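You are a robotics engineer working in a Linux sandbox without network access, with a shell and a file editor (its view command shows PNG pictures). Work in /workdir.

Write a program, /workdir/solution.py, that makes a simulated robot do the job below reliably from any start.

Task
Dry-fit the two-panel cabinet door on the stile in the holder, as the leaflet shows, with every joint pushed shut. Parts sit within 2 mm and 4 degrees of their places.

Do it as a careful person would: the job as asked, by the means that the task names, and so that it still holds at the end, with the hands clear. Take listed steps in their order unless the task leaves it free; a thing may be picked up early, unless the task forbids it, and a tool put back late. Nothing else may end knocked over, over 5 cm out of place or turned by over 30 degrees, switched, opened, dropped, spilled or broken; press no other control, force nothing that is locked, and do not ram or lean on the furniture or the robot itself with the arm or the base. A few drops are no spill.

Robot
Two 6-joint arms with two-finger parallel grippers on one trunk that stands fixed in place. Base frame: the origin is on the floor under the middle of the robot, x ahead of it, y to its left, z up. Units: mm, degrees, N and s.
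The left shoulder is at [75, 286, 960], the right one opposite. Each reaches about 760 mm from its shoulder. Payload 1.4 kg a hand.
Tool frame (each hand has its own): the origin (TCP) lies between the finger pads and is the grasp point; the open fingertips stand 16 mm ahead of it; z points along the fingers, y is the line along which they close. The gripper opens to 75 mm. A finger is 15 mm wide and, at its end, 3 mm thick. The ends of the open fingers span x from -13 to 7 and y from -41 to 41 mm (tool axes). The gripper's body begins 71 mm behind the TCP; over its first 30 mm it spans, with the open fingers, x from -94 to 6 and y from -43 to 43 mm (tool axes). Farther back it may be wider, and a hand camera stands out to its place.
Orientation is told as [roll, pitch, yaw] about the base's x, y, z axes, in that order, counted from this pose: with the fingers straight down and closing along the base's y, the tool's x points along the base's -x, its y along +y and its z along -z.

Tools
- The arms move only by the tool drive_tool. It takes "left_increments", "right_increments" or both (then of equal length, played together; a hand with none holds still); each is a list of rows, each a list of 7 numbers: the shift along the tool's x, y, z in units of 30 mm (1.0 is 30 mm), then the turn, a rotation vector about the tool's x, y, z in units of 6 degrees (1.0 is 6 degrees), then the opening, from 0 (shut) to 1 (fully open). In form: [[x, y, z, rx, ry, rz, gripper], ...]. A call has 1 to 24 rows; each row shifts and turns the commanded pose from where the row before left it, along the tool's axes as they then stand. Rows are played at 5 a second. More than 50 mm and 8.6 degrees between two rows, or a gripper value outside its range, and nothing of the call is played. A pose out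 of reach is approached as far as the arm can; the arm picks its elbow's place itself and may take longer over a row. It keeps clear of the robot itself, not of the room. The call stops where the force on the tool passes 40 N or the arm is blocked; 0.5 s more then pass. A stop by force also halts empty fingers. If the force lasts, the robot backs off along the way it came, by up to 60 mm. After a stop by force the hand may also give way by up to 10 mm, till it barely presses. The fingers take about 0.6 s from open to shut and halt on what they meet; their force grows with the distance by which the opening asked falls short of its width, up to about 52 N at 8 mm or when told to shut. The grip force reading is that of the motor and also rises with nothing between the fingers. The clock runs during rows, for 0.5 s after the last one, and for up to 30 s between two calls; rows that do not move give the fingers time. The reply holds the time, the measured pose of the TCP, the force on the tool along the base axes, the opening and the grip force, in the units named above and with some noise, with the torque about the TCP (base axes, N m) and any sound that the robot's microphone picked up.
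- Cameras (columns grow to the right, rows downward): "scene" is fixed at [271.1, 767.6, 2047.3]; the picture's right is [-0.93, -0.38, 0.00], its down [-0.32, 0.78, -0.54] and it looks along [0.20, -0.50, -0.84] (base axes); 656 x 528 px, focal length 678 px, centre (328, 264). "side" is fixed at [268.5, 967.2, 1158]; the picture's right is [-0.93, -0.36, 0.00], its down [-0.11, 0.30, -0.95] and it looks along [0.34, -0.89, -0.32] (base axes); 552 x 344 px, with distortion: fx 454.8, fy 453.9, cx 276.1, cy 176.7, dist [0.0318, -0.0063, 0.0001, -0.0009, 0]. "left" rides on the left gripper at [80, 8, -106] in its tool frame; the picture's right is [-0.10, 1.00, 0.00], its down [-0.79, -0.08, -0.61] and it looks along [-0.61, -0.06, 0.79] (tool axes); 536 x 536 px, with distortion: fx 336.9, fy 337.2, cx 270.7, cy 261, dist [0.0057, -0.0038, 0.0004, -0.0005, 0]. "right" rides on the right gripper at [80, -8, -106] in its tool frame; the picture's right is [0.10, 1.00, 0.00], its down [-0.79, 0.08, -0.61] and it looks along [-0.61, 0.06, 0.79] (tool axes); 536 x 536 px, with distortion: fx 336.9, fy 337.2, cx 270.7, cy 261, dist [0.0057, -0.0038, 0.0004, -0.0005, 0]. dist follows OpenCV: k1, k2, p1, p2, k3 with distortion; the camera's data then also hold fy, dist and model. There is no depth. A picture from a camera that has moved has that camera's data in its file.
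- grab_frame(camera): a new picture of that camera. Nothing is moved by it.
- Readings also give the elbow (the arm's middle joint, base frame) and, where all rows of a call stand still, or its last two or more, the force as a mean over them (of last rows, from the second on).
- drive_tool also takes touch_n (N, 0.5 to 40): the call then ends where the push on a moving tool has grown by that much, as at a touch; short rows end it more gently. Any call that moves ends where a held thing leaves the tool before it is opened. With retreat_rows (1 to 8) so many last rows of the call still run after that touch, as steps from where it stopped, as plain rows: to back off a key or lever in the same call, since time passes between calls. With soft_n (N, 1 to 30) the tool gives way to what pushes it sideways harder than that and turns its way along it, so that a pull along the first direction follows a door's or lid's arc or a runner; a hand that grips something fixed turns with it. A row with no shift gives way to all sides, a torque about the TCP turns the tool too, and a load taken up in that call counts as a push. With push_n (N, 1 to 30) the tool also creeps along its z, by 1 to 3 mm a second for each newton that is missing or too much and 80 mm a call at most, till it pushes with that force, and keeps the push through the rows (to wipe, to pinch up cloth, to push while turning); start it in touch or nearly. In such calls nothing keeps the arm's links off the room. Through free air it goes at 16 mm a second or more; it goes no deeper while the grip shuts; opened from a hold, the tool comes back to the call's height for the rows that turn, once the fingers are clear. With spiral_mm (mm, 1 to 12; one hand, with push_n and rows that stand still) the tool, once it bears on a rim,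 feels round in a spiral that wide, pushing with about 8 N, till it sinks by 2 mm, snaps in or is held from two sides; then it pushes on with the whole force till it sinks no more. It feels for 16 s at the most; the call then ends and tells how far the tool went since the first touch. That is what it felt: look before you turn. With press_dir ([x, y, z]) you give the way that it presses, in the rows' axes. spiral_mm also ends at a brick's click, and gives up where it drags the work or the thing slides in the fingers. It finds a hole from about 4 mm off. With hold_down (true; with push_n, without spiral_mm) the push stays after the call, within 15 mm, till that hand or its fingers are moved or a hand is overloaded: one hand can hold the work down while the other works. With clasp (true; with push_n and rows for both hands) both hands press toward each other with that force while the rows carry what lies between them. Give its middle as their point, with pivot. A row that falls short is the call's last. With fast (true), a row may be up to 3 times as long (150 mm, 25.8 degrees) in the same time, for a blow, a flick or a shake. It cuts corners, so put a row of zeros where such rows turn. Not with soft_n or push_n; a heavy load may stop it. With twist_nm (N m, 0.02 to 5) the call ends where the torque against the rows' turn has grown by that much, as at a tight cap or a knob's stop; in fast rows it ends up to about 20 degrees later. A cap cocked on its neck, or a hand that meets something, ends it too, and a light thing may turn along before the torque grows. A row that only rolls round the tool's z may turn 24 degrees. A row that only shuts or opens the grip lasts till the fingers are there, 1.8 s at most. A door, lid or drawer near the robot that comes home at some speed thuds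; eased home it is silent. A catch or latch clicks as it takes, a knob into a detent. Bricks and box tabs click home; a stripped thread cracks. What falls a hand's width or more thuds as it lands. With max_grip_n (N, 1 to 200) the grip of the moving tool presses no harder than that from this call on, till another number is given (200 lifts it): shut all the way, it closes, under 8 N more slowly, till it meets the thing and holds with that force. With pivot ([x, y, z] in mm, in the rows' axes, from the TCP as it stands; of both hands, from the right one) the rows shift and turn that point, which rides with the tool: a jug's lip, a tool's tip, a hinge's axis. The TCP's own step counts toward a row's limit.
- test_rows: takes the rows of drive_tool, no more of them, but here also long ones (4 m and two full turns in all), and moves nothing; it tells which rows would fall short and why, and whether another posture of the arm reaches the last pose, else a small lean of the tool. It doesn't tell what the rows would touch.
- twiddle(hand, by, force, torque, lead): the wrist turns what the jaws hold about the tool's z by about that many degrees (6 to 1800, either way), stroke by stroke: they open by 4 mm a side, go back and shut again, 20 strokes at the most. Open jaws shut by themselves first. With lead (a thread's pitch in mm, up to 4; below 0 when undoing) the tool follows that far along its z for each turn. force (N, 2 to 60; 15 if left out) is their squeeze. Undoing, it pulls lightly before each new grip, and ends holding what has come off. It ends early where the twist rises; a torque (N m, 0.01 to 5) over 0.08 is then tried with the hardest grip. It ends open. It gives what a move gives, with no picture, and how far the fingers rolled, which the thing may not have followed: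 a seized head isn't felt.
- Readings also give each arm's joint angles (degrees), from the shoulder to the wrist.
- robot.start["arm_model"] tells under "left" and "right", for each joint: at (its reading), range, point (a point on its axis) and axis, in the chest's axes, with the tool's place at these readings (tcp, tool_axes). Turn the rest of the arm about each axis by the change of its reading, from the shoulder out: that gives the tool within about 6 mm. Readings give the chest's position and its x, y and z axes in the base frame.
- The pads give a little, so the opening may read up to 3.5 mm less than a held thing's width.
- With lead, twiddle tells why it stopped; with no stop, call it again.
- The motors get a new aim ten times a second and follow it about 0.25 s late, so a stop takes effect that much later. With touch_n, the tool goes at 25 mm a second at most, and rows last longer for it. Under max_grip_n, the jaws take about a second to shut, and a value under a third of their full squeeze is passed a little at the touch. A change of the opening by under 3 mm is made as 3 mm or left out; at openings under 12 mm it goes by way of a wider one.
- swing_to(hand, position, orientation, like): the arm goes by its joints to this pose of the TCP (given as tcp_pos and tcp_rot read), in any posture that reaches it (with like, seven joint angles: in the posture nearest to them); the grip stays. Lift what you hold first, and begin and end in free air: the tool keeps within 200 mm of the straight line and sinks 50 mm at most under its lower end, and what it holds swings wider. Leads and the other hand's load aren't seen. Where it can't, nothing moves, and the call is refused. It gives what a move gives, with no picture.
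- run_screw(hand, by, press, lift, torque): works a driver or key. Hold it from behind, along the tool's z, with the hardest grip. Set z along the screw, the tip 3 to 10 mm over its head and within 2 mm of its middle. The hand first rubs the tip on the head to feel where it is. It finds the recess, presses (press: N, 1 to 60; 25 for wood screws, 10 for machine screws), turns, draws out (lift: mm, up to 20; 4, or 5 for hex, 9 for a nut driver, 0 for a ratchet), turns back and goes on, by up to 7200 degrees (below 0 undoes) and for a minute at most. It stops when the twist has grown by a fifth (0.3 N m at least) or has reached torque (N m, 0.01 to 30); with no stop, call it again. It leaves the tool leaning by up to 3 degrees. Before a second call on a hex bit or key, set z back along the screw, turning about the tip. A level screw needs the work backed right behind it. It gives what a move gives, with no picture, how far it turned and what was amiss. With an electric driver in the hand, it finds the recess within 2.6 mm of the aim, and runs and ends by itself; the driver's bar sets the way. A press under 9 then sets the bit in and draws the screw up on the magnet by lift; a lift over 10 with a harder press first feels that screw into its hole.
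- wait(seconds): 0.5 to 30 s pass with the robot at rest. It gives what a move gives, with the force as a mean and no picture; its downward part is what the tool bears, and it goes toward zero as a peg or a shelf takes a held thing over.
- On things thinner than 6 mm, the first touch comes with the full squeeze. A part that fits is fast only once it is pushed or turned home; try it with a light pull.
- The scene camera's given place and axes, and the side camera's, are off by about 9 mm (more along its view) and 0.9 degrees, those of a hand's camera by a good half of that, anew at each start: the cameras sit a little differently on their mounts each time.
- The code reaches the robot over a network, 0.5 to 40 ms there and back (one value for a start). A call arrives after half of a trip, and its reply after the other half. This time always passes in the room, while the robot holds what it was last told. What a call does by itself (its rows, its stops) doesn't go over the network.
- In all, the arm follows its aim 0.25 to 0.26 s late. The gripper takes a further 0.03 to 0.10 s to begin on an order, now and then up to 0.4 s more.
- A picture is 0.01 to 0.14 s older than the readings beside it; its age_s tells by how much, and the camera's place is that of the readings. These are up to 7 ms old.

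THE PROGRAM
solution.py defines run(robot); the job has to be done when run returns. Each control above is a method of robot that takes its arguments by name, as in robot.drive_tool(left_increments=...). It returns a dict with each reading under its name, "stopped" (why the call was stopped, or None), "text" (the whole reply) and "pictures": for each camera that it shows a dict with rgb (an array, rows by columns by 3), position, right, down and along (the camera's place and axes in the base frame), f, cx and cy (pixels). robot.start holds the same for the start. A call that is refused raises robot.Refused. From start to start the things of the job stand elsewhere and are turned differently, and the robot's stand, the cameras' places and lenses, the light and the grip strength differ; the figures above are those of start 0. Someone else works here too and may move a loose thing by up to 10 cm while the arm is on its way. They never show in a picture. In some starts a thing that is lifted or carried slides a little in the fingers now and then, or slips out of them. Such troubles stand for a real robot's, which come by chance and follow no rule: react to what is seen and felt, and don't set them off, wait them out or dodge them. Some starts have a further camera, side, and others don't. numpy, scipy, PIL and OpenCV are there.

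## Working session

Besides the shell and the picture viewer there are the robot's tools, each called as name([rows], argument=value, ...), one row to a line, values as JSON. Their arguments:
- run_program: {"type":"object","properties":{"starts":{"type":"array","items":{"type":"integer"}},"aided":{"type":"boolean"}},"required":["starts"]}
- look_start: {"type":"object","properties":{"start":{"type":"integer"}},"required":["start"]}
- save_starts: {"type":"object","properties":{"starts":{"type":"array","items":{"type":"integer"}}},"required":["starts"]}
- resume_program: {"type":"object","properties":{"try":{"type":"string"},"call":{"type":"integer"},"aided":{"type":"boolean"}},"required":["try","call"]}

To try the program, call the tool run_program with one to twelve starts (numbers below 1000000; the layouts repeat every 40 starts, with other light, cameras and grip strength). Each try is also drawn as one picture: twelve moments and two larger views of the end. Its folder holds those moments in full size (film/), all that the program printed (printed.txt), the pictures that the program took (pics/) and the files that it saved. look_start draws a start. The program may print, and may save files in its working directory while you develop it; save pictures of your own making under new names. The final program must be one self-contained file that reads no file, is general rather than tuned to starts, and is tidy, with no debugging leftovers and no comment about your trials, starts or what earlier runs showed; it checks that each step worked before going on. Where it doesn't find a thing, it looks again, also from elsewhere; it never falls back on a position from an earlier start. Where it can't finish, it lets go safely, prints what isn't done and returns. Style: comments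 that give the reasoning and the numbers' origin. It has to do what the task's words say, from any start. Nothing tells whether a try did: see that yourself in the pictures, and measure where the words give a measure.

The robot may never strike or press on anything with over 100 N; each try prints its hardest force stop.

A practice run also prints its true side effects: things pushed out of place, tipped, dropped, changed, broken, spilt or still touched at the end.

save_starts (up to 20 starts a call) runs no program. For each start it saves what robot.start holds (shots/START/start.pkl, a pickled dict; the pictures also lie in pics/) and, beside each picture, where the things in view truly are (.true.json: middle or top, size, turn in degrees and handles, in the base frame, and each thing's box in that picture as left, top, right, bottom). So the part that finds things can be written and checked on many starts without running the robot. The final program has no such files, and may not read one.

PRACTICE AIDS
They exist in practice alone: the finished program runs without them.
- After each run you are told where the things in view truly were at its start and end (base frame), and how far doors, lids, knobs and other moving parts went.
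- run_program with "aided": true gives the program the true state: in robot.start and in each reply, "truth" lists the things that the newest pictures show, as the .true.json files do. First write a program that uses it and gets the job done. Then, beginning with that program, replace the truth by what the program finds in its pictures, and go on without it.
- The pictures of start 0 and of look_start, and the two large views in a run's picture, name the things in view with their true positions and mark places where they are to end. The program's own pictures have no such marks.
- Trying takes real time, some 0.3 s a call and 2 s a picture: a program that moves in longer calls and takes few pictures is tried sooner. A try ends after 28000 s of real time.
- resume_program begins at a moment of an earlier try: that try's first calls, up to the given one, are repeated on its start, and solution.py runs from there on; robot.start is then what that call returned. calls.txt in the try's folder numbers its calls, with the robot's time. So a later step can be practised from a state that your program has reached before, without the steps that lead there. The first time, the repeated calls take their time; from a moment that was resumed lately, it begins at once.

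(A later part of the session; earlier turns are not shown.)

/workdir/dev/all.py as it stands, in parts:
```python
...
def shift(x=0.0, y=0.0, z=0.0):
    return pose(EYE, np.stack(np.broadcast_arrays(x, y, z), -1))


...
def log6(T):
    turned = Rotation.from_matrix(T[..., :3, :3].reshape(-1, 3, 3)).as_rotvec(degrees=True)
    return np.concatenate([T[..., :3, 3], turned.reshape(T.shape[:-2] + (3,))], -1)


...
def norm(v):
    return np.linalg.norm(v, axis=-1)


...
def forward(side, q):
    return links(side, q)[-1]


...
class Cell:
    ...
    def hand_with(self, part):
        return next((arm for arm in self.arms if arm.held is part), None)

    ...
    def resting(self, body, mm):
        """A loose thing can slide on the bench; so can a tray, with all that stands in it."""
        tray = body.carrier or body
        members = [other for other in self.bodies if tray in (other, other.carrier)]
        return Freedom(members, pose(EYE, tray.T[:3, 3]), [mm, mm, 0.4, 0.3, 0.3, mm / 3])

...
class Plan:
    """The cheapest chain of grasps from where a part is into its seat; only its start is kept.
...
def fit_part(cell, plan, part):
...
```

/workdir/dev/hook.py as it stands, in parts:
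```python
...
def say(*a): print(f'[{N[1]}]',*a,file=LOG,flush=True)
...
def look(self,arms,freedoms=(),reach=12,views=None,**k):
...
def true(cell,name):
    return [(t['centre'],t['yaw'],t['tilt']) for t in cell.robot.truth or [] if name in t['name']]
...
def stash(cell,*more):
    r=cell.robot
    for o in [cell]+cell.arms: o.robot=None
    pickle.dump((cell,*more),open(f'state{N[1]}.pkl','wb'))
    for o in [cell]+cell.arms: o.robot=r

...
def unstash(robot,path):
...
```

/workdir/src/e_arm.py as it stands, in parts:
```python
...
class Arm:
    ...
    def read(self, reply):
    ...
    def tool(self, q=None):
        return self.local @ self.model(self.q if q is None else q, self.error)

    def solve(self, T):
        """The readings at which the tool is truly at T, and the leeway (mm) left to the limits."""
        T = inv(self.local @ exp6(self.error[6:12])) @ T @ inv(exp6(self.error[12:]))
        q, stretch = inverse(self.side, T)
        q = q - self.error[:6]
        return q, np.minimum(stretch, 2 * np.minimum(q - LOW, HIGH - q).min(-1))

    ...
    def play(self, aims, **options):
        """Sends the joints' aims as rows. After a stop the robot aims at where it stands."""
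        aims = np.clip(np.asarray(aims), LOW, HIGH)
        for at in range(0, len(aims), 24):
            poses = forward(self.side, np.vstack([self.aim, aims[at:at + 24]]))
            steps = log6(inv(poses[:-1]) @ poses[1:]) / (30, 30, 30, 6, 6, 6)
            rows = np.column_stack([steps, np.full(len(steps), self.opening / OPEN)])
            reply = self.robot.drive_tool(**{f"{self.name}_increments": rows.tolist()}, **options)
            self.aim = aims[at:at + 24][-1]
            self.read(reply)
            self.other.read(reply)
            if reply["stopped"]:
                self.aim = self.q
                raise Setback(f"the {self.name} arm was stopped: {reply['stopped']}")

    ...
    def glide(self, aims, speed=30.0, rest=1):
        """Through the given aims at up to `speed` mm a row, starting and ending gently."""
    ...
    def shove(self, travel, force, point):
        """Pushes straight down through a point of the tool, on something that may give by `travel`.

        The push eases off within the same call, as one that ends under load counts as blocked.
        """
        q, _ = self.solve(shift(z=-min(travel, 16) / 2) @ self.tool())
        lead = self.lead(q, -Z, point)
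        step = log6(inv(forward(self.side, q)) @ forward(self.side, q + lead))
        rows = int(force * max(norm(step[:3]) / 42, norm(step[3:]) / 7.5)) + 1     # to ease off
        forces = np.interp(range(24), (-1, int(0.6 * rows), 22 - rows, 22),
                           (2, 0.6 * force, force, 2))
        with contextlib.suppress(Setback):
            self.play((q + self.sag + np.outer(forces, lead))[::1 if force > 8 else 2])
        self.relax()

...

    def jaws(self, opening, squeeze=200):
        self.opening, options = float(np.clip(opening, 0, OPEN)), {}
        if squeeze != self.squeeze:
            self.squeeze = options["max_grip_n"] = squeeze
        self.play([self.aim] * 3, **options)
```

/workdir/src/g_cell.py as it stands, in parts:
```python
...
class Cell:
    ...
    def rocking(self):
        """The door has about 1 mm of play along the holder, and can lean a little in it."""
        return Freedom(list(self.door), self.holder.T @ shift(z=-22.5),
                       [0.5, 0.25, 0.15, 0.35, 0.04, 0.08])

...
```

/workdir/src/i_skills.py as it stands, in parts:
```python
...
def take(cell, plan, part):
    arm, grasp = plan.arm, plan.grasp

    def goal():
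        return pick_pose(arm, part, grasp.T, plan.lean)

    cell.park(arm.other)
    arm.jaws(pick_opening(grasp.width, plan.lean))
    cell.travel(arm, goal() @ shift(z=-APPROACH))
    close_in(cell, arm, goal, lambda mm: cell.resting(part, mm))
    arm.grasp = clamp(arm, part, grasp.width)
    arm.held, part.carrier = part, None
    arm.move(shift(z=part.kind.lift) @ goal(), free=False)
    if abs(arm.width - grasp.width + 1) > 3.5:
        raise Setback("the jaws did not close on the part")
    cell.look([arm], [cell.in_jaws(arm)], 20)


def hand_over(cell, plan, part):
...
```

```bash
cd /workdir && python - <<'E'
p='src/e_arm.py'; s=open(p).read()
i=s.index("        q, _ = self.solve(shift(z=-min(travel"); j=s.index("    def jaws(self")
s=s[:i]+'''        q, _ = self.solve(shift(z=-np.linspace(0, min(travel, 14), 24)) @ self.tool())
        lead = self.lead(q[-1], -Z, point)
        step = log6(inv(forward(self.side, q[-1])) @ forward(self.side, q[-1] + lead))
        rows = int(force * max(norm(step[:3]) / 40, norm(step[3:]) / 7)) + 1      # to ease off
        forces = np.interp(range(24), (-1, int(0.6 * rows), 22 - rows, 22),
                           (0, 0.6 * force, force, 2))
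        with contextlib.suppress(Setback):
            self.play((q + self.sag + np.outer(forces, lead))[::1 if force > 8 else 2])
        self.glide([self.q + self.sag + lead])

    def relax(self):
        self.glide([self.q + self.sag])

'''+s[j:]
s=s.replace('''        aims = np.clip(np.asarray(aims), LOW, HIGH)
        for at''','''        aims = np.vstack([self.aim, np.clip(aims, LOW, HIGH)])
        poses = forward(self.side, aims)
        steps = log6(inv(poses[:-1]) @ poses[1:])
        pieces = np.maximum(norm(steps[:, :3]) / 48, norm(steps[:, 3:]) / 8.2).astype(int) + 1
        aims = np.vstack([np.linspace(a, b, n + 1)[1:] for a, b, n in zip(aims, aims[1:], pieces)])
        for at''')
open(p,'w').write(s)
p='src/g_cell.py'; s=open(p).read()
s=s.replace("[0.5, 0.25, 0.15, 0.35, 0.04, 0.08]","[0.5, 0.25, 0.3, 0.4, 0.1, 0.08]")
open(p,'w').write(s)
E
```

```text
(no output)
```

resume_program(try="013_start36", call=40, aided=true)

```text
start 36: the program ran to its end; ended at 343 s after 207 calls; force stops 0; side effects: none; picture: runs/019_start36/film.png
truly, at the start (base frame, mm): door stile middle [488.0, -104.0, 750.0], turned -83.0 degrees; narrow rail middle [424.0, 133.0, 750.0], turned -83.0 degrees; wide rail middle [510.0, 212.0, 750.0], turned -90.0 degrees; narrow rail middle [479.0, 326.0, 750.0], turned -65.0 degrees; beech tenon middle [377.0, -353.0, 765.0], turned -86.0 degrees; beech tenon middle [381.0, -419.0, 765.0], turned -86.0 degrees; beech tenon middle [427.0, -350.0, 765.0], turned -86.0 degrees; beech tenon middle [431.0, -415.0, 765.0], turned -86.0 degrees; beech tenon middle [477.0, -346.0, 765.0], turned -86.0 degrees; beech tenon middle [481.0, -412.0, 765.0], turned -86.0 degrees; door panel middle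 [697.0, -314.0, 818.0], turned -77.0 degrees; door panel middle [751.0, -301.0, 818.0], turned -77.0 degrees; door stile middle [597.0, -110.0, 774.0], turned -90.0 degrees; tenon block middle [429.0, -382.0, 749.0], turned -86.0 degrees
truly, at the end (base frame, mm): door stile middle [488.0, -104.0, 750.0], turned -83.0 degrees; narrow rail middle [429.0, 134.0, 750.0], turned -84.0 degrees; wide rail middle [510.0, 212.0, 750.0], turned -90.0 degrees; narrow rail middle [479.0, 326.0, 750.0], turned -65.0 degrees; beech tenon middle [597.0, 46.0, 797.0], turned -90.0 degrees; beech tenon middle [597.0, -111.0, 797.0], turned -91.0 degrees; beech tenon middle [596.0, -269.0, 797.0], turned -90.0 degrees; beech tenon middle [431.0, -415.0, 765.0], turned -87.0 degrees; beech tenon middle [477.0, -346.0, 765.0], turned -87.0 degrees; beech tenon middle [481.0, -412.0, 765.0], turned -87.0 degrees; door panel middle [697.0, -314.0, 818.0], turned -77.0 degrees; door panel middle [751.0, -301.0, 818.0], turned -77.0 degrees; door stile middle [597.0, -111.0, 774.0], turned -90.0 degrees; leaflet middle [760.0, 175.0, 873.0], turned -91.0 degrees; tenon block middle [429.0, -382.0, 749.0], turned -86.0 degrees
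EXC
```

```bash
cd /workdir; ./trc 36 | grep -v 'look L.*True' | grep -v '^ ' | grep -v '] line' | tail -120
```

```text
[40] ===== lower left tenon
[40] plan 0.6 right [0. -6.7 17.2 -100.8 100.8 41.8] (0, 0)
[50] plan 0.8 right [0.1 -5.9 15.2 -100.9 100.5 41.6] (0, 0)
[60] down [-0.8 0.3 19. -0.8 0.2 19.] [-3.1 -2.6 0.8]
[64] plug [-1.3 -2.9 20.2 -1.3 -2.9 20.2] [-1.1 -1.6 1.2]
[89] down [-0.7 -0.6 17.7 -0.7 -0.6 17.7] [2.6 2.6 -1.]
[93] plug [0.7 -0.3 12.3 0.7 -0.4 12.3] [-0.1 -1.2 -1.]
[95] push 18 [0.7 0.5 7.5 0.7 0.4 7.5] [-0.4 -0.8 -0.1]
[97] seen [0.6 1.4 7.4 0.6 1.2 7.4]
[99] push 26 [1. 1.4 0.8 1. 1.3 0.9] [-2.6 -3.1 0.1]
[101] seen [0.7 2. 0.8 0.7 1.8 0.8]
[106] let go [0.6 2. 3.3 0.6 1.8 3.5]
[121] press 0 18 sunk 1.1 [0.5 1.5 -0.3 0.5 1.4 -0.2] [0.7 -0.6 1.7]
[124] let go [0.5 1.4 -0.2 0.5 1.4 -0.2]
[124] true [([597.0, 47.0, 797.0], -90.0, 1)]
[124] ===== lower middle tenon
[124] plan 0.4 right [0. -6.7 17.2 -100.8 100.8 41.8] (0, 0)
[137] plan 0.5 right [0. -6.8 17.9 -105.7 105.8 35.9] (0, 0)
[159] down [0.9 1.3 17. 0.9 1.3 17.] [-1.6 -0.6 1.1]
[163] plug [-0.1 0.4 12.7 -0.1 0.3 12.7] [-3.1 -1.2 0.]
[165] push 18 [0. 0.4 4.9 0. 0.4 5.] [4.4 1.9 0.1]
[167] seen [0.7 0.2 4.4 0.6 0.1 4.6]
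[169] push 26 [1.2 -0.6 -1. 1.2 -0.7 -0.7] [-3.5 -1.4 -2.1]
[171] seen [0.7 0.2 -0.6 0.7 0.1 -0.4]
[176] let go [0.6 0.2 -0.3 0.6 0.1 -0.2]
[176] true [([597.0, 47.0, 797.0], -90.0, 1), ([597.0, -111.0, 797.0], -91.0, 1)]
[176] ===== lower right tenon
[176] plan 0.4 right [0. -3.2 19.4 -116.4 116.4 20.5] (0, 0)
[189] plan 0.4 right [0.1 -4. 19.4 -117.2 117.1 18.9] (0, 0)
[200] down [-0.2 0.3 15.1 -0.2 0.3 15.1] [-7.4 0. -0.6]
[202] plug [0.8 0.1 15.9 0.8 -0. 16.] [-7.4 0. -0.6]
[204] push 18 [0.1 -0.2 10.3 0.1 -0.3 10.5] [-6.7 0.5 -0.3]
[206] seen [1.1 0.7 6.7 1.1 0.6 6.9]
[208] push 26 [2.6 0.9 -1.5 2.6 0.8 -1.3] [-3.7 -0.8 0.5]
[210] seen [1.2 0.7 -1.5 1.2 0.6 -1.3]
[215] let go [1. 1. 1.4 1. 0.7 1.6]
[229] press 0 18 sunk 0.0 [0.9 0.4 1.3 0.9 0.7 1.4] [-1.9 -0.5 1.8]
[233] press 0 26 sunk 2.5 [1. 0.1 -0.6 1. 0.4 -0.5] [-2.8 -0.7 2.1]
[236] let go [1. 0. -0.3 1. 0.4 -0.2]
[236] true [([597.0, 46.0, 797.0], -90.0, 1), ([597.0, -111.0, 797.0], -91.0, 1), ([596.0, -269.0, 797.0], -90.0, 2)]
[236] ===== left rail
[236] plan 0.4 left [0. 11. -44. 69.3 -69.3 69.3] (0, 0)
[247] drive_tool ['stopped in row 7 (left hand): the held thing left the tool; the commanded pose is now the measured one']
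[247] z=part.kind.lift) @ goal(), free=False)
core.Setback: the left arm was stopped: stopped in row 7 (left hand): the held thing left the tool; the commanded pose is now the measured one
```

```bash
cd /workdir && ./trc 36 | tail -22 | head -12; tail -14 runs/019_start36/calls.txt; ls runs/019_start36 | tail -22 | tr '\n' ' '
```

```text
[236] let go [1. 0. -0.3 1. 0.4 -0.2]
[236] true [([597.0, 46.0, 797.0], -90.0, 1), ([597.0, -111.0, 797.0], -91.0, 1), ([596.0, -269.0, 797.0], -90.0, 2)]
[236] ===== left rail
[236] plan 0.4 left [0. 11. -44. 69.3 -69.3 69.3] (0, 0)
[241] look L084 ['left'] True sup 0.88/215 | narrow rail 1.00/85 [-1.5 0.7 0.5 -0. -0. 0.] cam 0.8/0.7 0.6s
[244] look L085 ['left'] True sup 0.92/182 | narrow rail 1.00/87 [-0. -0.1 0.2 -0. 0. -0.1] cam 0.6/0.2 0.5s
[247] drive_tool ['stopped in row 7 (left hand): the held thing left the tool; the commanded pose is now the measured one']
[247] z=part.kind.lift) @ goal(), free=False)
 ~~~~~~~~^^^^^^^^^^^^^^^^^^^^^^^^^^^^^^^^^^^^^^^^^^^^^^
 File "/workdir/dev/all.py", line 819, in move
 self.through(self.straight(T), speed, free)
 ~~~~~~~~~~~~^^^^^^^^^^^^^^^^^^^^^^^^^^^^^^^
234 320.6 s drive_tool
235 320.6 s grab_frame
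236 320.6 s grab_frame
237 325.2 s drive_tool
238 326.7 s drive_tool
239 332.3 s drive_tool
240 335.0 s drive_tool
241 335.0 s grab_frame
242 336.2 s drive_tool
243 337.9 s drive_tool
244 337.9 s grab_frame
245 339.5 s drive_tool
246 340.8 s drive_tool
247 342.6 s drive_tool
L075.jpg L076.jpg L077.jpg L078.jpg L079.jpg L080.jpg L081.jpg L082.jpg L083.jpg L084.jpg L085.jpg calls.txt film film.png pics printed.txt solution.py state124.pkl state176.pkl state236.pkl state40.pkl trace.txt 
```

View /workdir/runs/019_start36/film.png

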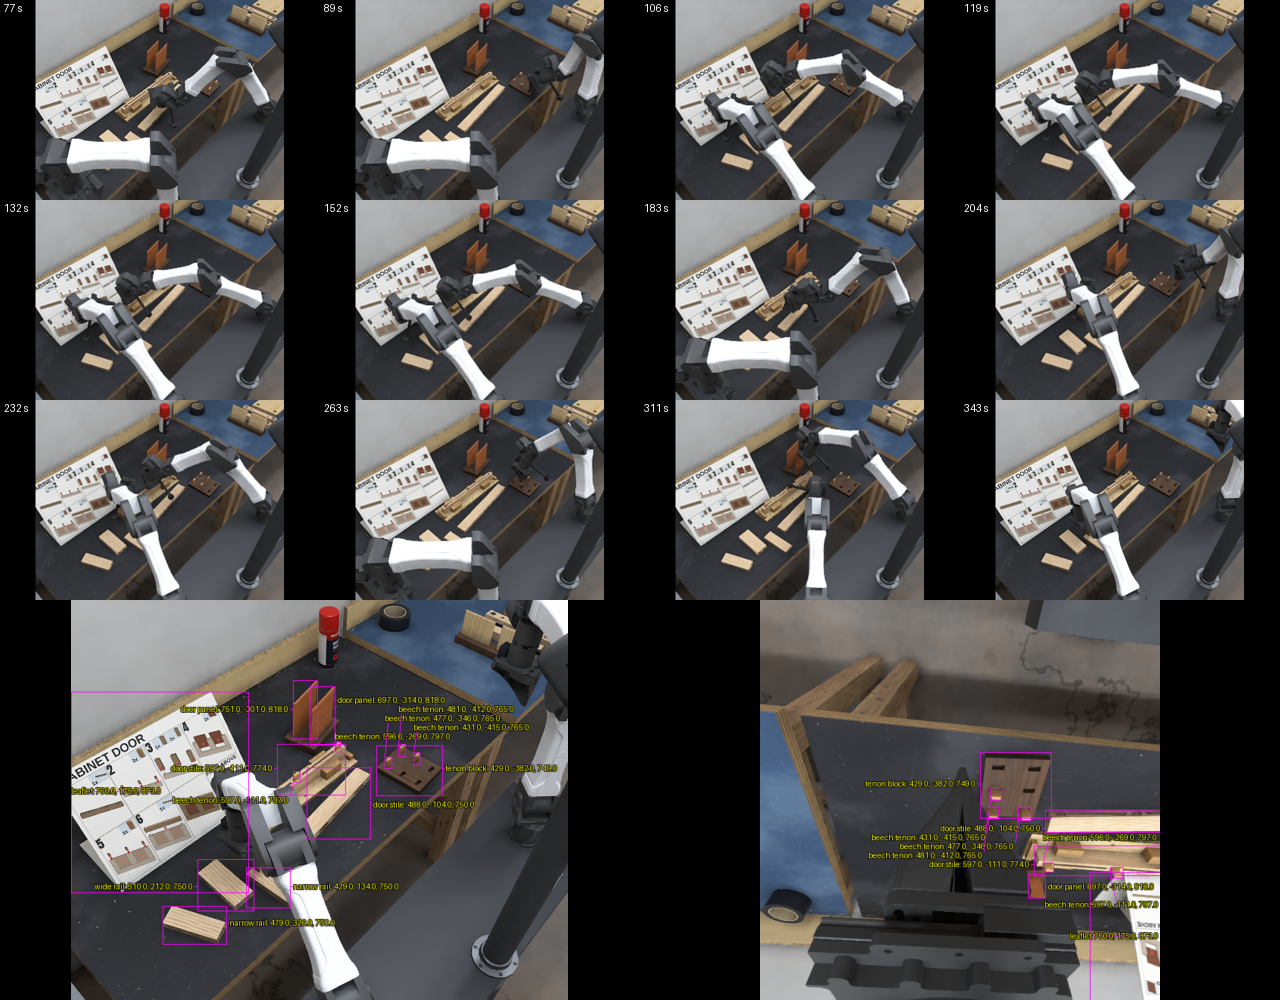

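```bash
cd /workdir && python - <<'E'
p='src/i_skills.py'; s=open(p).read()
s=s.replace('''    arm.held, part.carrier = part, None
''','''    arm.held, part.carrier = part, None
    say('clamped', arm.width, log6(inv(grasp.T) @ arm.grasp))
''')
open(p,'w').write(s)
E
cat > solution.py <<'E'
import os; os.environ['OMP_NUM_THREADS']='1'
import sys; sys.path.insert(0,'/workdir/dev')
from hook import *
@guarded
def run(robot):
    cell,W,S=unstash(robot,'/workdir/runs/019_start36/state236.pkl')
    for seat in S:
        if seat.part: continue
        seat.kind={tuple(k.shape.half):k for k in (TENON_KIND,NARROW_KIND,WIDE_KIND,STILE_KIND,PANEL_KIND)}[tuple(seat.kind.shape.half)]
        stash(cell,W,S); say('=====',seat.name)
        part=min((p for p in cell.bodies if getattr(p,'kind',0) is seat.kind and p not in cell.door),key=lambda p:p.T[0,3])
        while True:
            P=Plan(cell,part,seat); say('plan %.1f'%P.cost,P.arm.name,log6(P.grasp.T),P.way and (P.way.lean,P.way.hold))
            if not cell.hand_with(part):
                T0=part.T
                try: take(cell,P,part)
                except Setback as e:
                    if 'left the tool' not in str(e): raise
                    say('width',P.arm.width); P.arm.held=None; part.T=T0; P.arm.jaws(75); cell.look([P.arm],[cell.resting(part,8)],30)
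            elif P.way: break
            else: hand_over(cell,P,part)
        fit_part(cell,P,part); say('true',[t for t in true(cell,part.name[-4:]) if abs(t[0][0]-597)<9])
E
```

```text
(no output)
```

resume_program(try="019_start36", call=236, aided=true)

```text
start 36: the program ran to its end; ended at 602 s after 209 calls; force stops 0; side effects: none; picture: runs/020_start36/film.png
truly, at the start (base frame, mm): door stile middle [488.0, -104.0, 750.0], turned -83.0 degrees; narrow rail middle [424.0, 133.0, 750.0], turned -83.0 degrees; wide rail middle [510.0, 212.0, 750.0], turned -90.0 degrees; narrow rail middle [479.0, 326.0, 750.0], turned -65.0 degrees; beech tenon middle [377.0, -353.0, 765.0], turned -86.0 degrees; beech tenon middle [381.0, -419.0, 765.0], turned -86.0 degrees; beech tenon middle [427.0, -350.0, 765.0], turned -86.0 degrees; beech tenon middle [431.0, -415.0, 765.0], turned -86.0 degrees; beech tenon middle [477.0, -346.0, 765.0], turned -86.0 degrees; beech tenon middle [481.0, -412.0, 765.0], turned -86.0 degrees; door panel middle [697.0, -314.0, 818.0], turned -77.0 degrees; door panel middle [751.0, -301.0, 818.0], turned -77.0 degrees; door stile middle [597.0, -110.0, 774.0], turned -90.0 degrees; tenon block middle [429.0, -382.0, 749.0], turned -86.0 degrees
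truly, at the end (base frame, mm): door stile middle [488.0, -104.0, 750.0], turned -83.0 degrees; narrow rail middle [596.0, 46.0, 862.0], turned -91.0 degrees; wide rail middle [596.0, -124.0, 862.0], turned -92.0 degrees; narrow rail middle [597.0, -266.0, 862.0], turned 89.0 degrees; beech tenon middle [597.0, 47.0, 798.0], turned -91.0 degrees; beech tenon middle [660.0, -179.0, 744.0], turned 22.0 degrees; beech tenon middle [597.0, -267.0, 798.0], turned -90.0 degrees; beech tenon middle [431.0, -415.0, 765.0], turned -86.0 degrees; beech tenon middle [477.0, -346.0, 765.0], turned -86.0 degrees; beech tenon middle [481.0, -412.0, 765.0], turned -86.0 degrees; door panel middle [706.0, -312.0, 818.0], turned -77.0 degrees; door panel middle [751.0, -301.0, 818.0], turned -77.0 degrees; door stile middle [597.0, -111.0, 774.0], turned -90.0 degrees; panel stand middle [727.0, -307.0, 753.0], turned -77.0 degrees; tenon block middle [429.0, -382.0, 749.0], turned -86.0 degrees; lid middle [937.0, -600.0, 913.0], turned -78.0 degrees
EXC
```

```bash
cd /workdir; ./trc 36 | grep -v 'look L.*True' | grep -v '^ ' | grep -v '] line' | tail -120
```

```text
[236] ===== left rail
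[236] plan 0.4 left [0. 11. -44. 69.3 -69.3 69.3] (0, 0)
[247] clamped 44.3 [1.1 0. 1.6 -0. 0.3 0.]
[248] drive_tool ['stopped in row 6 (left hand): the held thing left the tool; the commanded pose is now the measured one']
[248] width 0.0
[250] plan 0.3 left [0. 11. -44. 69.3 -69.3 69.3] (0, 0)
[259] clamped 44.3 [1.1 0. -0.9 0. 0.1 -0.]
[261] plan 0.1 left [0.2 12.3 -43.2 69.6 -68.9 68.7] (0, 0)
[271] down [0.5 1.4 20.9 0.5 1.6 21.2] [-1.6 1.4 2.3]
[275] plug [-1. -0.8 11.5 -1. -1. 11.1] [-0.9 0.4 1.]
[277] push 18 [-0.8 -2.6 0.8 -0.8 -3.1 0.2] [-0.8 0.9 -2.1]
[279] seen [-0.3 0. 0.6 -0.3 -0.5 0.]
[284] let go [-0.1 -0.2 0.7 -0.1 -0.6 0.1]
[284] true [([596.0, 47.0, 862.0], -90.0, 179)]
[284] ===== middle rail
[284] plan 0.3 left [0. 11. -22. 69.3 -69.3 69.3] (0, 0)
[295] clamped 55.5 [-0. 0. 1.9 -0. -0.1 0.]
[297] plan 0.0 left [0.1 9.4 -22. 69.2 -69.4 69.4] (0, 0)
[309] down [1. -0.6 16. 1. -0.6 16.] [-1.3 2.1 0.1]
[313] plug [-5.8 -3.9 2.3 -5.8 -3.9 0.5] [-0.9 0.6 0.5]
[315] push 18 [-4.9 -4.2 2.1 -4.9 -4.1 0.5] [0.6 -0.8 0.6]
[317] seen [-4.9 -3.5 2.3 -4.9 -3.6 0.6]
[318] drive_tool ['stopped in row 18 (left hand): the arm was blocked; the commanded pose is now the measured one']
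[319] push 26 [5.5 -4.5 -1.5 5.5 -4.7 -0.2] [-1.5 2.4 3.4]
[321] seen [5.1 -2.9 0.5 5.1 -2.8 1.8]
[322] drive_tool ['stopped in row 11 (left hand): the arm was blocked; the commanded pose is now the measured one']
[323] push 33 [15.7 -2.5 -0.3 15.6 -4.8 1.9] [1.8 -0.8 1.8]
[325] seen [15.5 2.5 0.4 15.4 -0.1 2.5]
[330] let go [14.2 1.1 0.7 14.1 -1.9 0.5]
[330] true [([596.0, 47.0, 862.0], -91.0, 179), ([596.0, -124.0, 862.0], -92.0, 180)]
[330] ===== right rail
[330] plan 1.5 left [0. 11. -0. 69.3 -69.3 69.3] None
[346] clamped 44.3 [1.2 0. 1.4 0. 0.2 -0.]
[348] plan 1.1 left [0.1 10. 0. 69.4 -69.1 69.3] None
[367] plan 0.0 right [0.1 -5.8 -53.3 -23.8 -23.4 -87.6] (0, 0)
[368] drive_tool ["left hand out of reach, approached as far as the arm can: row 14 (row 14: the arm would meet the robot's body; short by 23.0 mm and 6.0 degrees)"]
[369] drive_tool ["left hand out of reach, approached as far as the arm can: row 1 (row 1: the arm would meet the robot's body; short by 21.0 mm and 2.0 degrees)"]
[381] down [0.9 -3.8 22.3 0.9 -3.9 22.2] [6.7 0. 2.5]
[385] plug [-1. -3.1 22.5 -1. -3.6 22.2] [8.8 0.4 3.5]
[408] down [0.2 -2.2 21.6 0.2 -2.2 21.5] [0.6 -0.6 4.3]
[412] plug [-0. -1.4 22.2 -0. -1.5 21.9] [-10.7 -0.7 -1.9]
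[423] down [-0.2 0.3 16.4 -0.2 0.4 16.3] [2.6 -0.3 0.8]
[427] plug [-1.2 0.7 4.2 -1.2 0.8 4.] [-0.5 0.3 0.4]
[429] push 18 [-1.7 0.3 1.4 -1.7 0.3 0.9] [-5.1 -0.3 1.6]
[431] seen [-1.3 -0.3 1.6 -1.3 -0.3 1.1]
[433] push 26 [-0.9 -0.7 1.4 -0.9 -0.7 0.7] [0.1 0.6 1.]
[435] seen [-1.2 -0.6 1. -1.2 -0.6 0.4]
[440] let go [-1.2 -0.8 1. -1.2 -0.7 0.3]
[440] true [([596.0, 46.0, 862.0], -91.0, 179), ([596.0, -124.0, 862.0], -92.0, 180), ([597.0, -266.0, 862.0], 90.0, 179)]
[440] ===== left panel
[440] plan 3.5 right [-4.4 0. 72.2 0. 160. -0.] None
[441] drive_tool ['left hand out of reach, approached as far as the arm can: row 22 (row 22: joint 4 at its end (1 is at the shoulder); short by 25.0 mm and 4.0 degrees)']
[442] drive_tool ['left hand out of reach, approached as far as the arm can: row 1 (row 1: joint 4 at its end (1 is at the shoulder); short by 28.0 mm and 4.0 degrees)']
[445] look L278 ['right'] False sup 0.46/367 | panel 0.33/259 [0. 0. 0. 0. 0. 0.] cam 0.0/0.0 0.7s
[445] Traceback (most recent call last):
core.Setback: the part is not where it was
```

```bash
cd /workdir && ./trc 36 | awk '/middle rail/,/right rail/' | head -24; python - <<'E'
import cv2,numpy as np,glob,re
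t=open('/workdir/runs/020_start36/trace.txt').read()
t=t[t.index('middle rail'):]
L=re.findall(r'look (L\d+)',t)[3:7]
ims=[cv2.imread(f'/workdir/runs/020_start36/{l}.jpg')[:,:536] for l in L]
cv2.imwrite('/workdir/dev/m.png',cv2.resize(np.hstack(ims),None,fx=.75,fy=.75,interpolation=cv2.INTER_AREA)); print(L)
E
```

```text
[284] ===== middle rail
[284] plan 0.3 left [0. 11. -22. 69.3 -69.3 69.3] (0, 0)
[288] look L248 ['left'] True sup 0.84/265 | wide rail 0.91/133 [-0.4 0.8 0.3 -0. 0.2 0.5] cam 2.5/0.5 0.9s
[292] look L249 ['left'] True sup 0.91/193 | wide rail 1.00/103 [0. -0.4 0. 0. 0. -0.] cam 0.9/0.2 0.8s
[295] clamped 55.5 [-0. 0. 1.9 -0. -0.1 0.]
[297] look L250 ['left'] True sup 0.92/229 | wide rail 0.98/99 [-0. 0.1 0.3 0. -0.1 -0.1] cam 1.0/0.2 0.9s
[297] plan 0.0 left [0.1 9.4 -22. 69.2 -69.4 69.4] (0, 0)
[302] look L251 ['left', 'right'] True sup 0.79/512 | wide rail 0.84/162 [0.8 -0. 1.5 0.1 -3.3 0.2] | stile 0.75/263 [-0. 0.1 -0.1 -0.1 -0. 0.] cam 1.4/0.2 1.6s
[302] line 6 [5. -0.7 7.9 4.7 -0.7 7.7]
[308] look L252 ['left', 'right'] True sup 0.81/496 | wide rail 0.90/173 [0. -0. -0. 0. -0. -0.] | stile 0.74/236 [0. 0. -0.1 -0.1 -0. 0.] cam 0.5/0.1 1.8s
[308] line 4 [0.1 0.3 1.8 -0. 0.3 1.8]
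[309] down [1. -0.6 16. 1. -0.6 16.] [-1.3 2.1 0.1]
[313] look L253 ['left', 'right'] True sup 0.79/497 | wide rail 0.82/209 [-0.3 -0. 0.1 0.1 0. -0.] | stile 0.74/203 [0. 0. -0.1 0.2 -0. 0.] cam 1.6/0.1 1.8s
[313] plug [-5.8 -3.9 2.3 -5.8 -3.9 0.5] [-0.9 0.6 0.5]
[315] push 18 [-4.9 -4.2 2.1 -4.9 -4.1 0.5] [0.6 -0.8 0.6]
[317] look L254 ['left', 'right'] True sup 0.80/497 | wide rail 0.83/208 [0. -0. -0. 0.1 -0.1 0.] | stile 0.75/205 [0. 0.1 -0. 0.1 -0. 0.] cam 0.6/0.1 1.6s
[317] seen [-4.9 -3.5 2.3 -4.9 -3.6 0.6]
[318] drive_tool ['stopped in row 18 (left hand): the arm was blocked; the commanded pose is now the measured one']
[319] push 26 [5.5 -4.5 -1.5 5.5 -4.7 -0.2] [-1.5 2.4 3.4]
[321] look L255 ['left', 'right'] True sup 0.81/487 | wide rail 0.85/207 [-0.2 0. -0. -0.3 -0.2 -0.] | stile 0.76/197 [0.1 0. -0.1 0.1 0. 0.] cam 2.0/0.2 1.5s
[321] seen [5.1 -2.9 0.5 5.1 -2.8 1.8]
[322] drive_tool ['stopped in row 11 (left hand): the arm was blocked; the commanded pose is now the measured one']
[323] push 33 [15.7 -2.5 -0.3 15.6 -4.8 1.9] [1.8 -0.8 1.8]
[325] look L256 ['left', 'right'] True sup 0.82/516 | wide rail 0.88/211 [-0.5 0. 0.3 0.2 -2.2 0.1] | stile 0.76/224 [-0. -0.1 0. 0.5 -0. 0.] cam 0.8/0.2 1.5s
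['L251', 'L252', 'L253', 'L254']
```

View /workdir/dev/m.png

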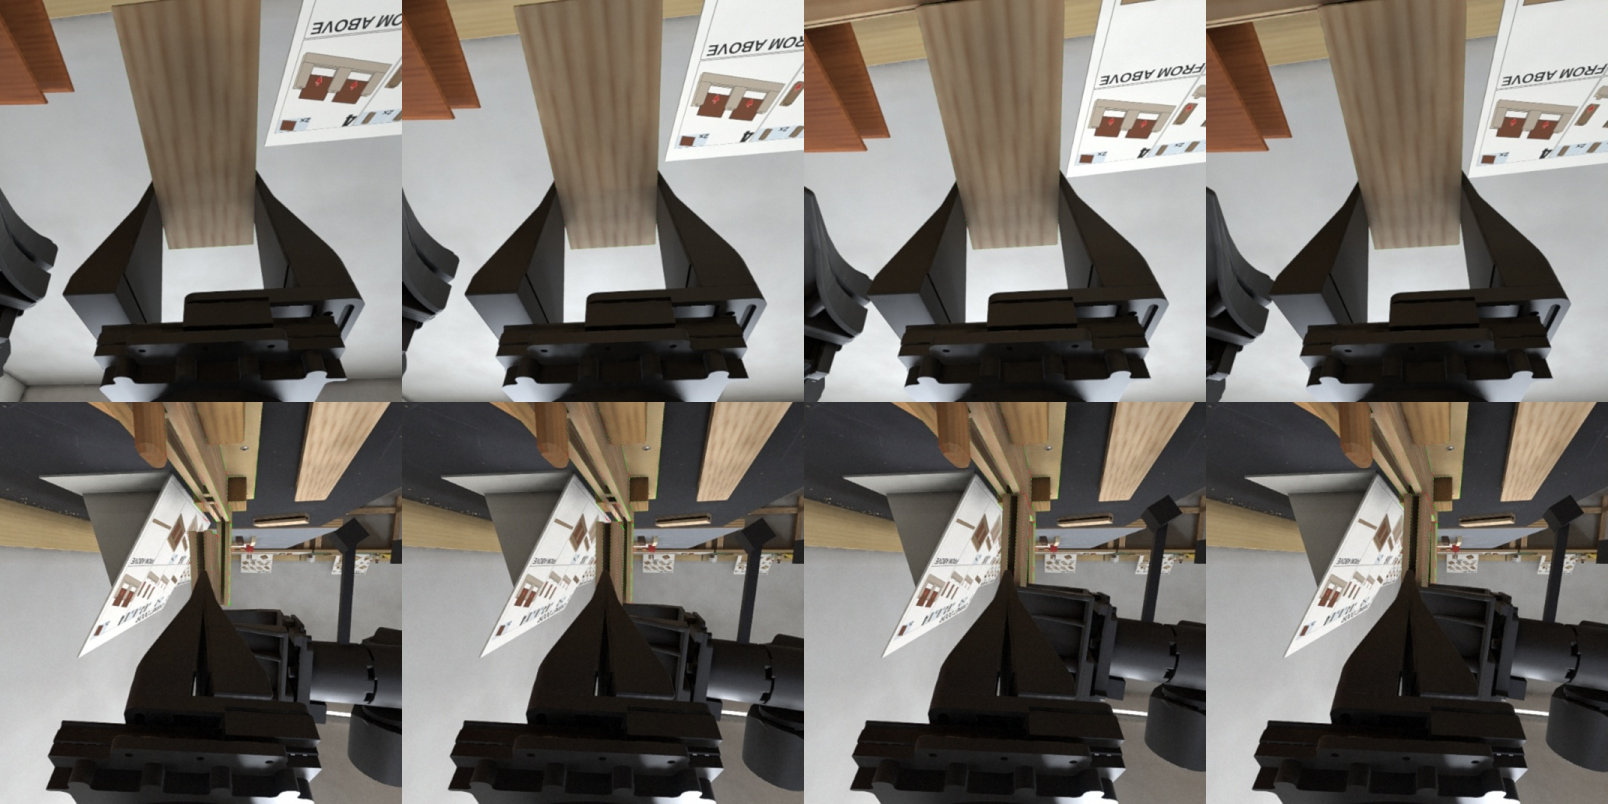

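```bash
cd /workdir && ./trc 36 | awk '/left rail/,/middle rail/' | grep -E 'look|true' | cut -c1-150; ls runs/020_start36/film; python - <<'E'
import cv2,numpy as np,glob,re
fs=sorted(glob.glob('/workdir/runs/020_start36/pics/*.png'))
print([f.split('/')[-1] for f in fs[:26]])
ims=[cv2.resize(cv2.imread(f),(300,300),interpolation=cv2.INTER_AREA) for f in fs[:24]]
for i,f in zip(ims,fs): cv2.putText(i,f.split('/')[-1][:-4],(5,290),0,.6,(0,255,255),2)
cv2.imwrite('/workdir/dev/m.png',np.vstack([np.hstack(ims[i:i+6]) for i in range(0,24,6)]))
E
```

```text
[241] look L237 ['left'] True sup 0.90/214 | narrow rail 0.99/85 [-1.5 0.6 0.5 -0. -0. 0.] cam 1.1/0.6 0.8s
[244] look L238 ['left'] True sup 0.94/181 | narrow rail 1.00/86 [-0.4 -0.9 0.2 -0. 0. -0.2] cam 0.5/0.3 0.7s
[250] look L239 ['left'] True sup 0.91/221 | narrow rail 1.00/87 [-0.3 0.8 0.3 -0. 0. -0.2] cam 1.3/0.2 0.9s
[253] look L240 ['left'] True sup 0.91/219 | narrow rail 1.00/86 [-0.2 -0.2 0.4 -0. -0. 0.1] cam 1.0/0.4 0.8s
[257] look L241 ['left'] True sup 0.93/186 | narrow rail 1.00/87 [0. 0.3 0.2 -0. 0.1 -0.1] cam 0.5/0.2 0.8s
[261] look L242 ['left'] True sup 0.95/222 | narrow rail 1.00/71 [0.3 0.2 0.4 0.1 0.1 0.6] cam 0.9/0.2 0.7s
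[266] look L243 ['left', 'right'] True sup 0.81/346 | narrow rail 0.86/141 [-0.1 -0.1 0.5 0.2 0. 0.] | stile 0.77/146 [-0. 0.1 0.1 -0.1 -0. 0.] cam 0.
[270] look L244 ['left', 'right'] True sup 0.82/361 | narrow rail 0.87/157 [-0. 0. 0. 0. 0. -0.] | stile 0.76/146 [-0.1 0.1 0. 0.1 -0. -0.] cam 0.5/0.
[275] look L245 ['left', 'right'] True sup 0.83/372 | narrow rail 0.88/180 [-0.1 0. 0.1 0.1 -0. -0.] | stile 0.77/134 [0. -0.1 -0. 0.2 -0. 0.] cam 1.4
[279] look L246 ['left', 'right'] True sup 0.83/370 | narrow rail 0.87/198 [0. 0. 0.2 0.1 -1.4 -0.1] | stile 0.77/114 [-0.1 0.1 0.1 -0.1 -0. -0.] cam 
[284] look L247 ['left', 'right'] True sup 0.83/384 | narrow rail 0.84/214 [-0.1 0. -0.4 -0.5 0. 0.] | stile 0.80/113 [-0.1 -0. 0.1 -0. -0. 0.] cam 0.
[284] true [([596.0, 47.0, 862.0], -90.0, 179)]
00_77s.png
01_95s.png
02_112s.png
03_144s.png
04_173s.png
05_203s.png
06_248s.png
07_292s.png
08_349s.png
09_440s.png
10_523s.png
11_602s.png
['272_left.png', '278_left.png', '281_left.png', '287_left.png', '290_left.png', '295_left.png', '299_left.png', '304_left.png', '305_right.png', '308_left.png', '309_right.png', '313_left.png', '314_right.png', '317_left.png', '318_right.png', '322_left.png', '323_right.png', '328_left.png', '332_left.png', '337_left.png', '342_left.png', '343_right.png', '348_left.png', '349_right.png', '353_left.png', '354_right.png']
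```

View /workdir/dev/m.png

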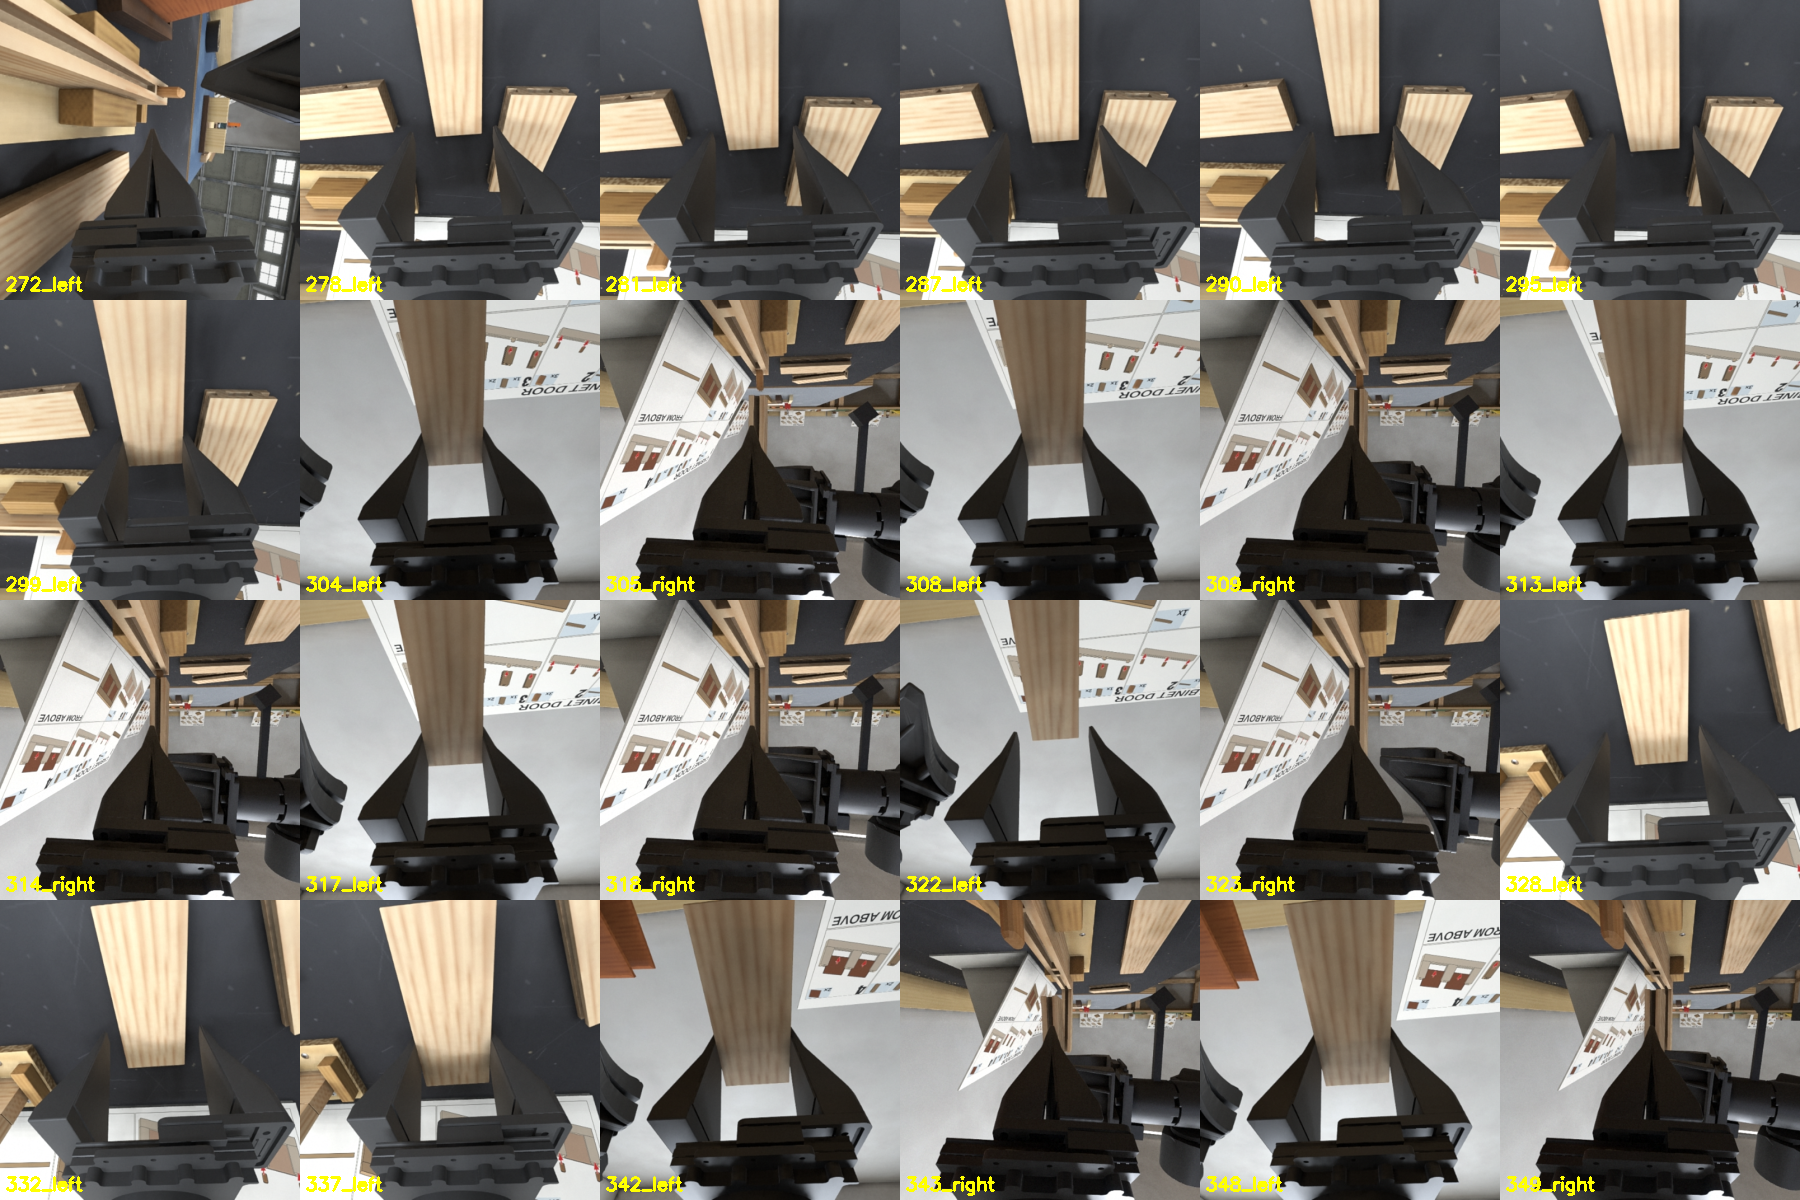

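```bash
cd /workdir && python - <<'E'
import cv2,numpy as np
d='/workdir/runs/020_start36/'
a=cv2.imread(d+'film/08_349s.png'); b=cv2.imread(d+'film/09_440s.png'); c=cv2.imread(d+'pics/305_right.png'); print(a.shape)
f=lambda i:cv2.resize(i,(660,528))
cv2.imwrite('/workdir/dev/m.png',np.hstack([f(a),f(b),cv2.resize(c,(528,528))]))
E
sed -n '245,270p' runs/020_start36/calls.txt | tr '\n' ';'; cat runs/020_start36/pics/305_right.json | head -c 600
```

```text
(400, 640, 3)
245 338.3 s drive_tool;246 339.2 s drive_tool;247 340.5 s drive_tool;248 342.5 s drive_tool;249 344.2 s drive_tool;250 344.2 s grab_frame;251 345.6 s drive_tool;252 346.5 s drive_tool;253 346.5 s grab_frame;254 348.4 s drive_tool;255 349.3 s drive_tool;256 350.2 s drive_tool;257 350.2 s grab_frame;258 351.8 s drive_tool;259 353.1 s drive_tool;260 355.0 s drive_tool;261 355.0 s grab_frame;262 360.7 s drive_tool;263 366.3 s drive_tool;264 368.0 s drive_tool;265 368.0 s grab_frame;266 368.0 s grab_frame;267 369.3 s drive_tool;268 370.2 s drive_tool;269 370.2 s grab_frame;270 370.2 s grab_frame;{"position": [559.0, -205.4, 860.6], "right": [-0.9831, 0.1833, 0.0055], "down": [-0.0302, -0.192, 0.9809], "along": [0.1808, 0.9642, 0.1942], "f": 336.9, "cx": 270.7, "cy": 261.0, "fy": 337.2, "dist": [0.0057, -0.0038, 0.0004, -0.0005, 0], "model": "radial", "age_s": 0.029}
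```

View /workdir/dev/m.png

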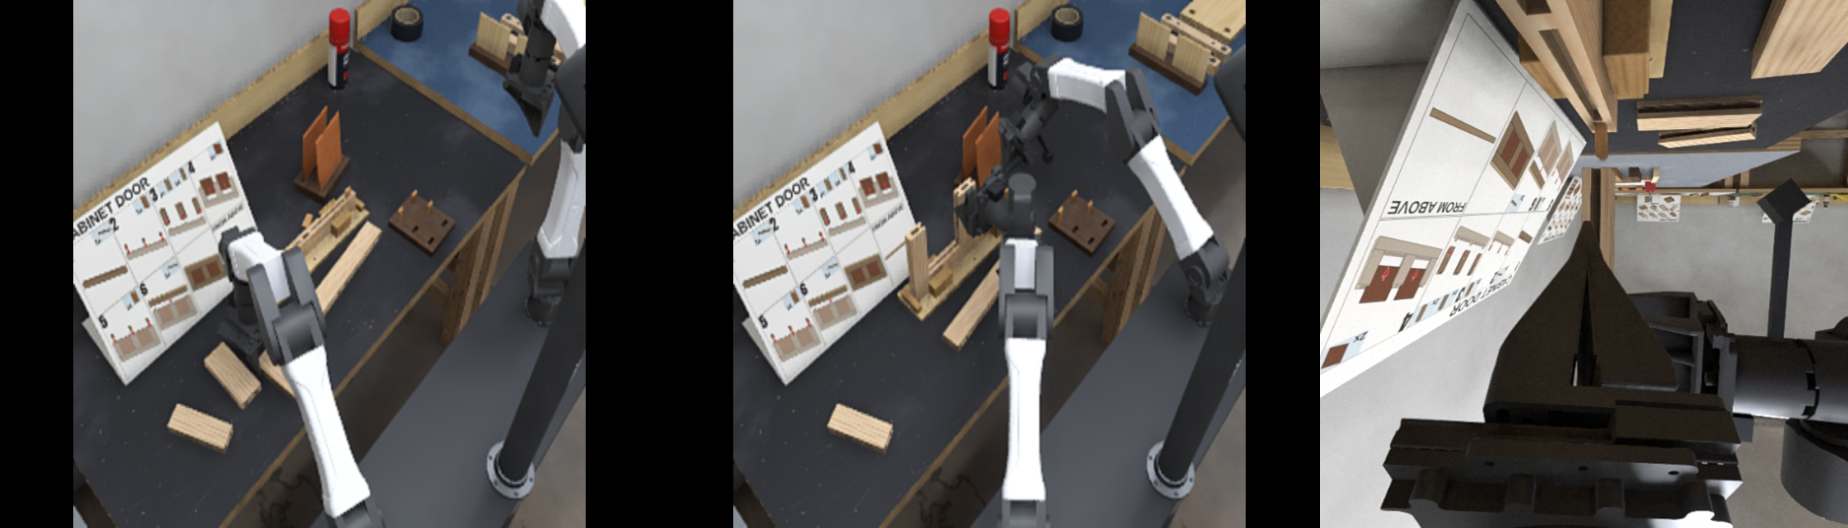

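```bash
cd /workdir && python - <<'E'
import cv2,numpy as np
d='/workdir/runs/020_start36/film/'
f=lambda n,d=d:cv2.resize(cv2.imread(d+n)[80:280,220:460],None,fx=2.2,fy=2.2,interpolation=cv2.INTER_CUBIC)
import glob,os
l=sorted(os.listdir('/workdir/runs/019_start36/film/')); print(l)
cv2.imwrite('/workdir/dev/m.png',np.vstack([np.hstack([f('06_248s.png'),f('07_292s.png'),f('08_349s.png')]),np.hstack([f(n,'/workdir/runs/019_start36/film/') for n in l[-3:]])]))
E
cat runs/020_start36/printed.txt | head; sed -n '233,240p' runs/020_start36/calls.txt
```

```text
['00_77s.png', '01_89s.png', '02_106s.png', '03_119s.png', '04_132s.png', '05_152s.png', '06_183s.png', '07_204s.png', '08_232s.png', '09_263s.png', '10_311s.png', '11_343s.png']
EXC
233 317.7 s grab_frame
234 319.6 s drive_tool
235 319.6 s grab_frame
236 319.6 s grab_frame
237 324.1 s drive_tool
238 325.7 s drive_tool
239 331.2 s drive_tool
240 333.8 s drive_tool
```

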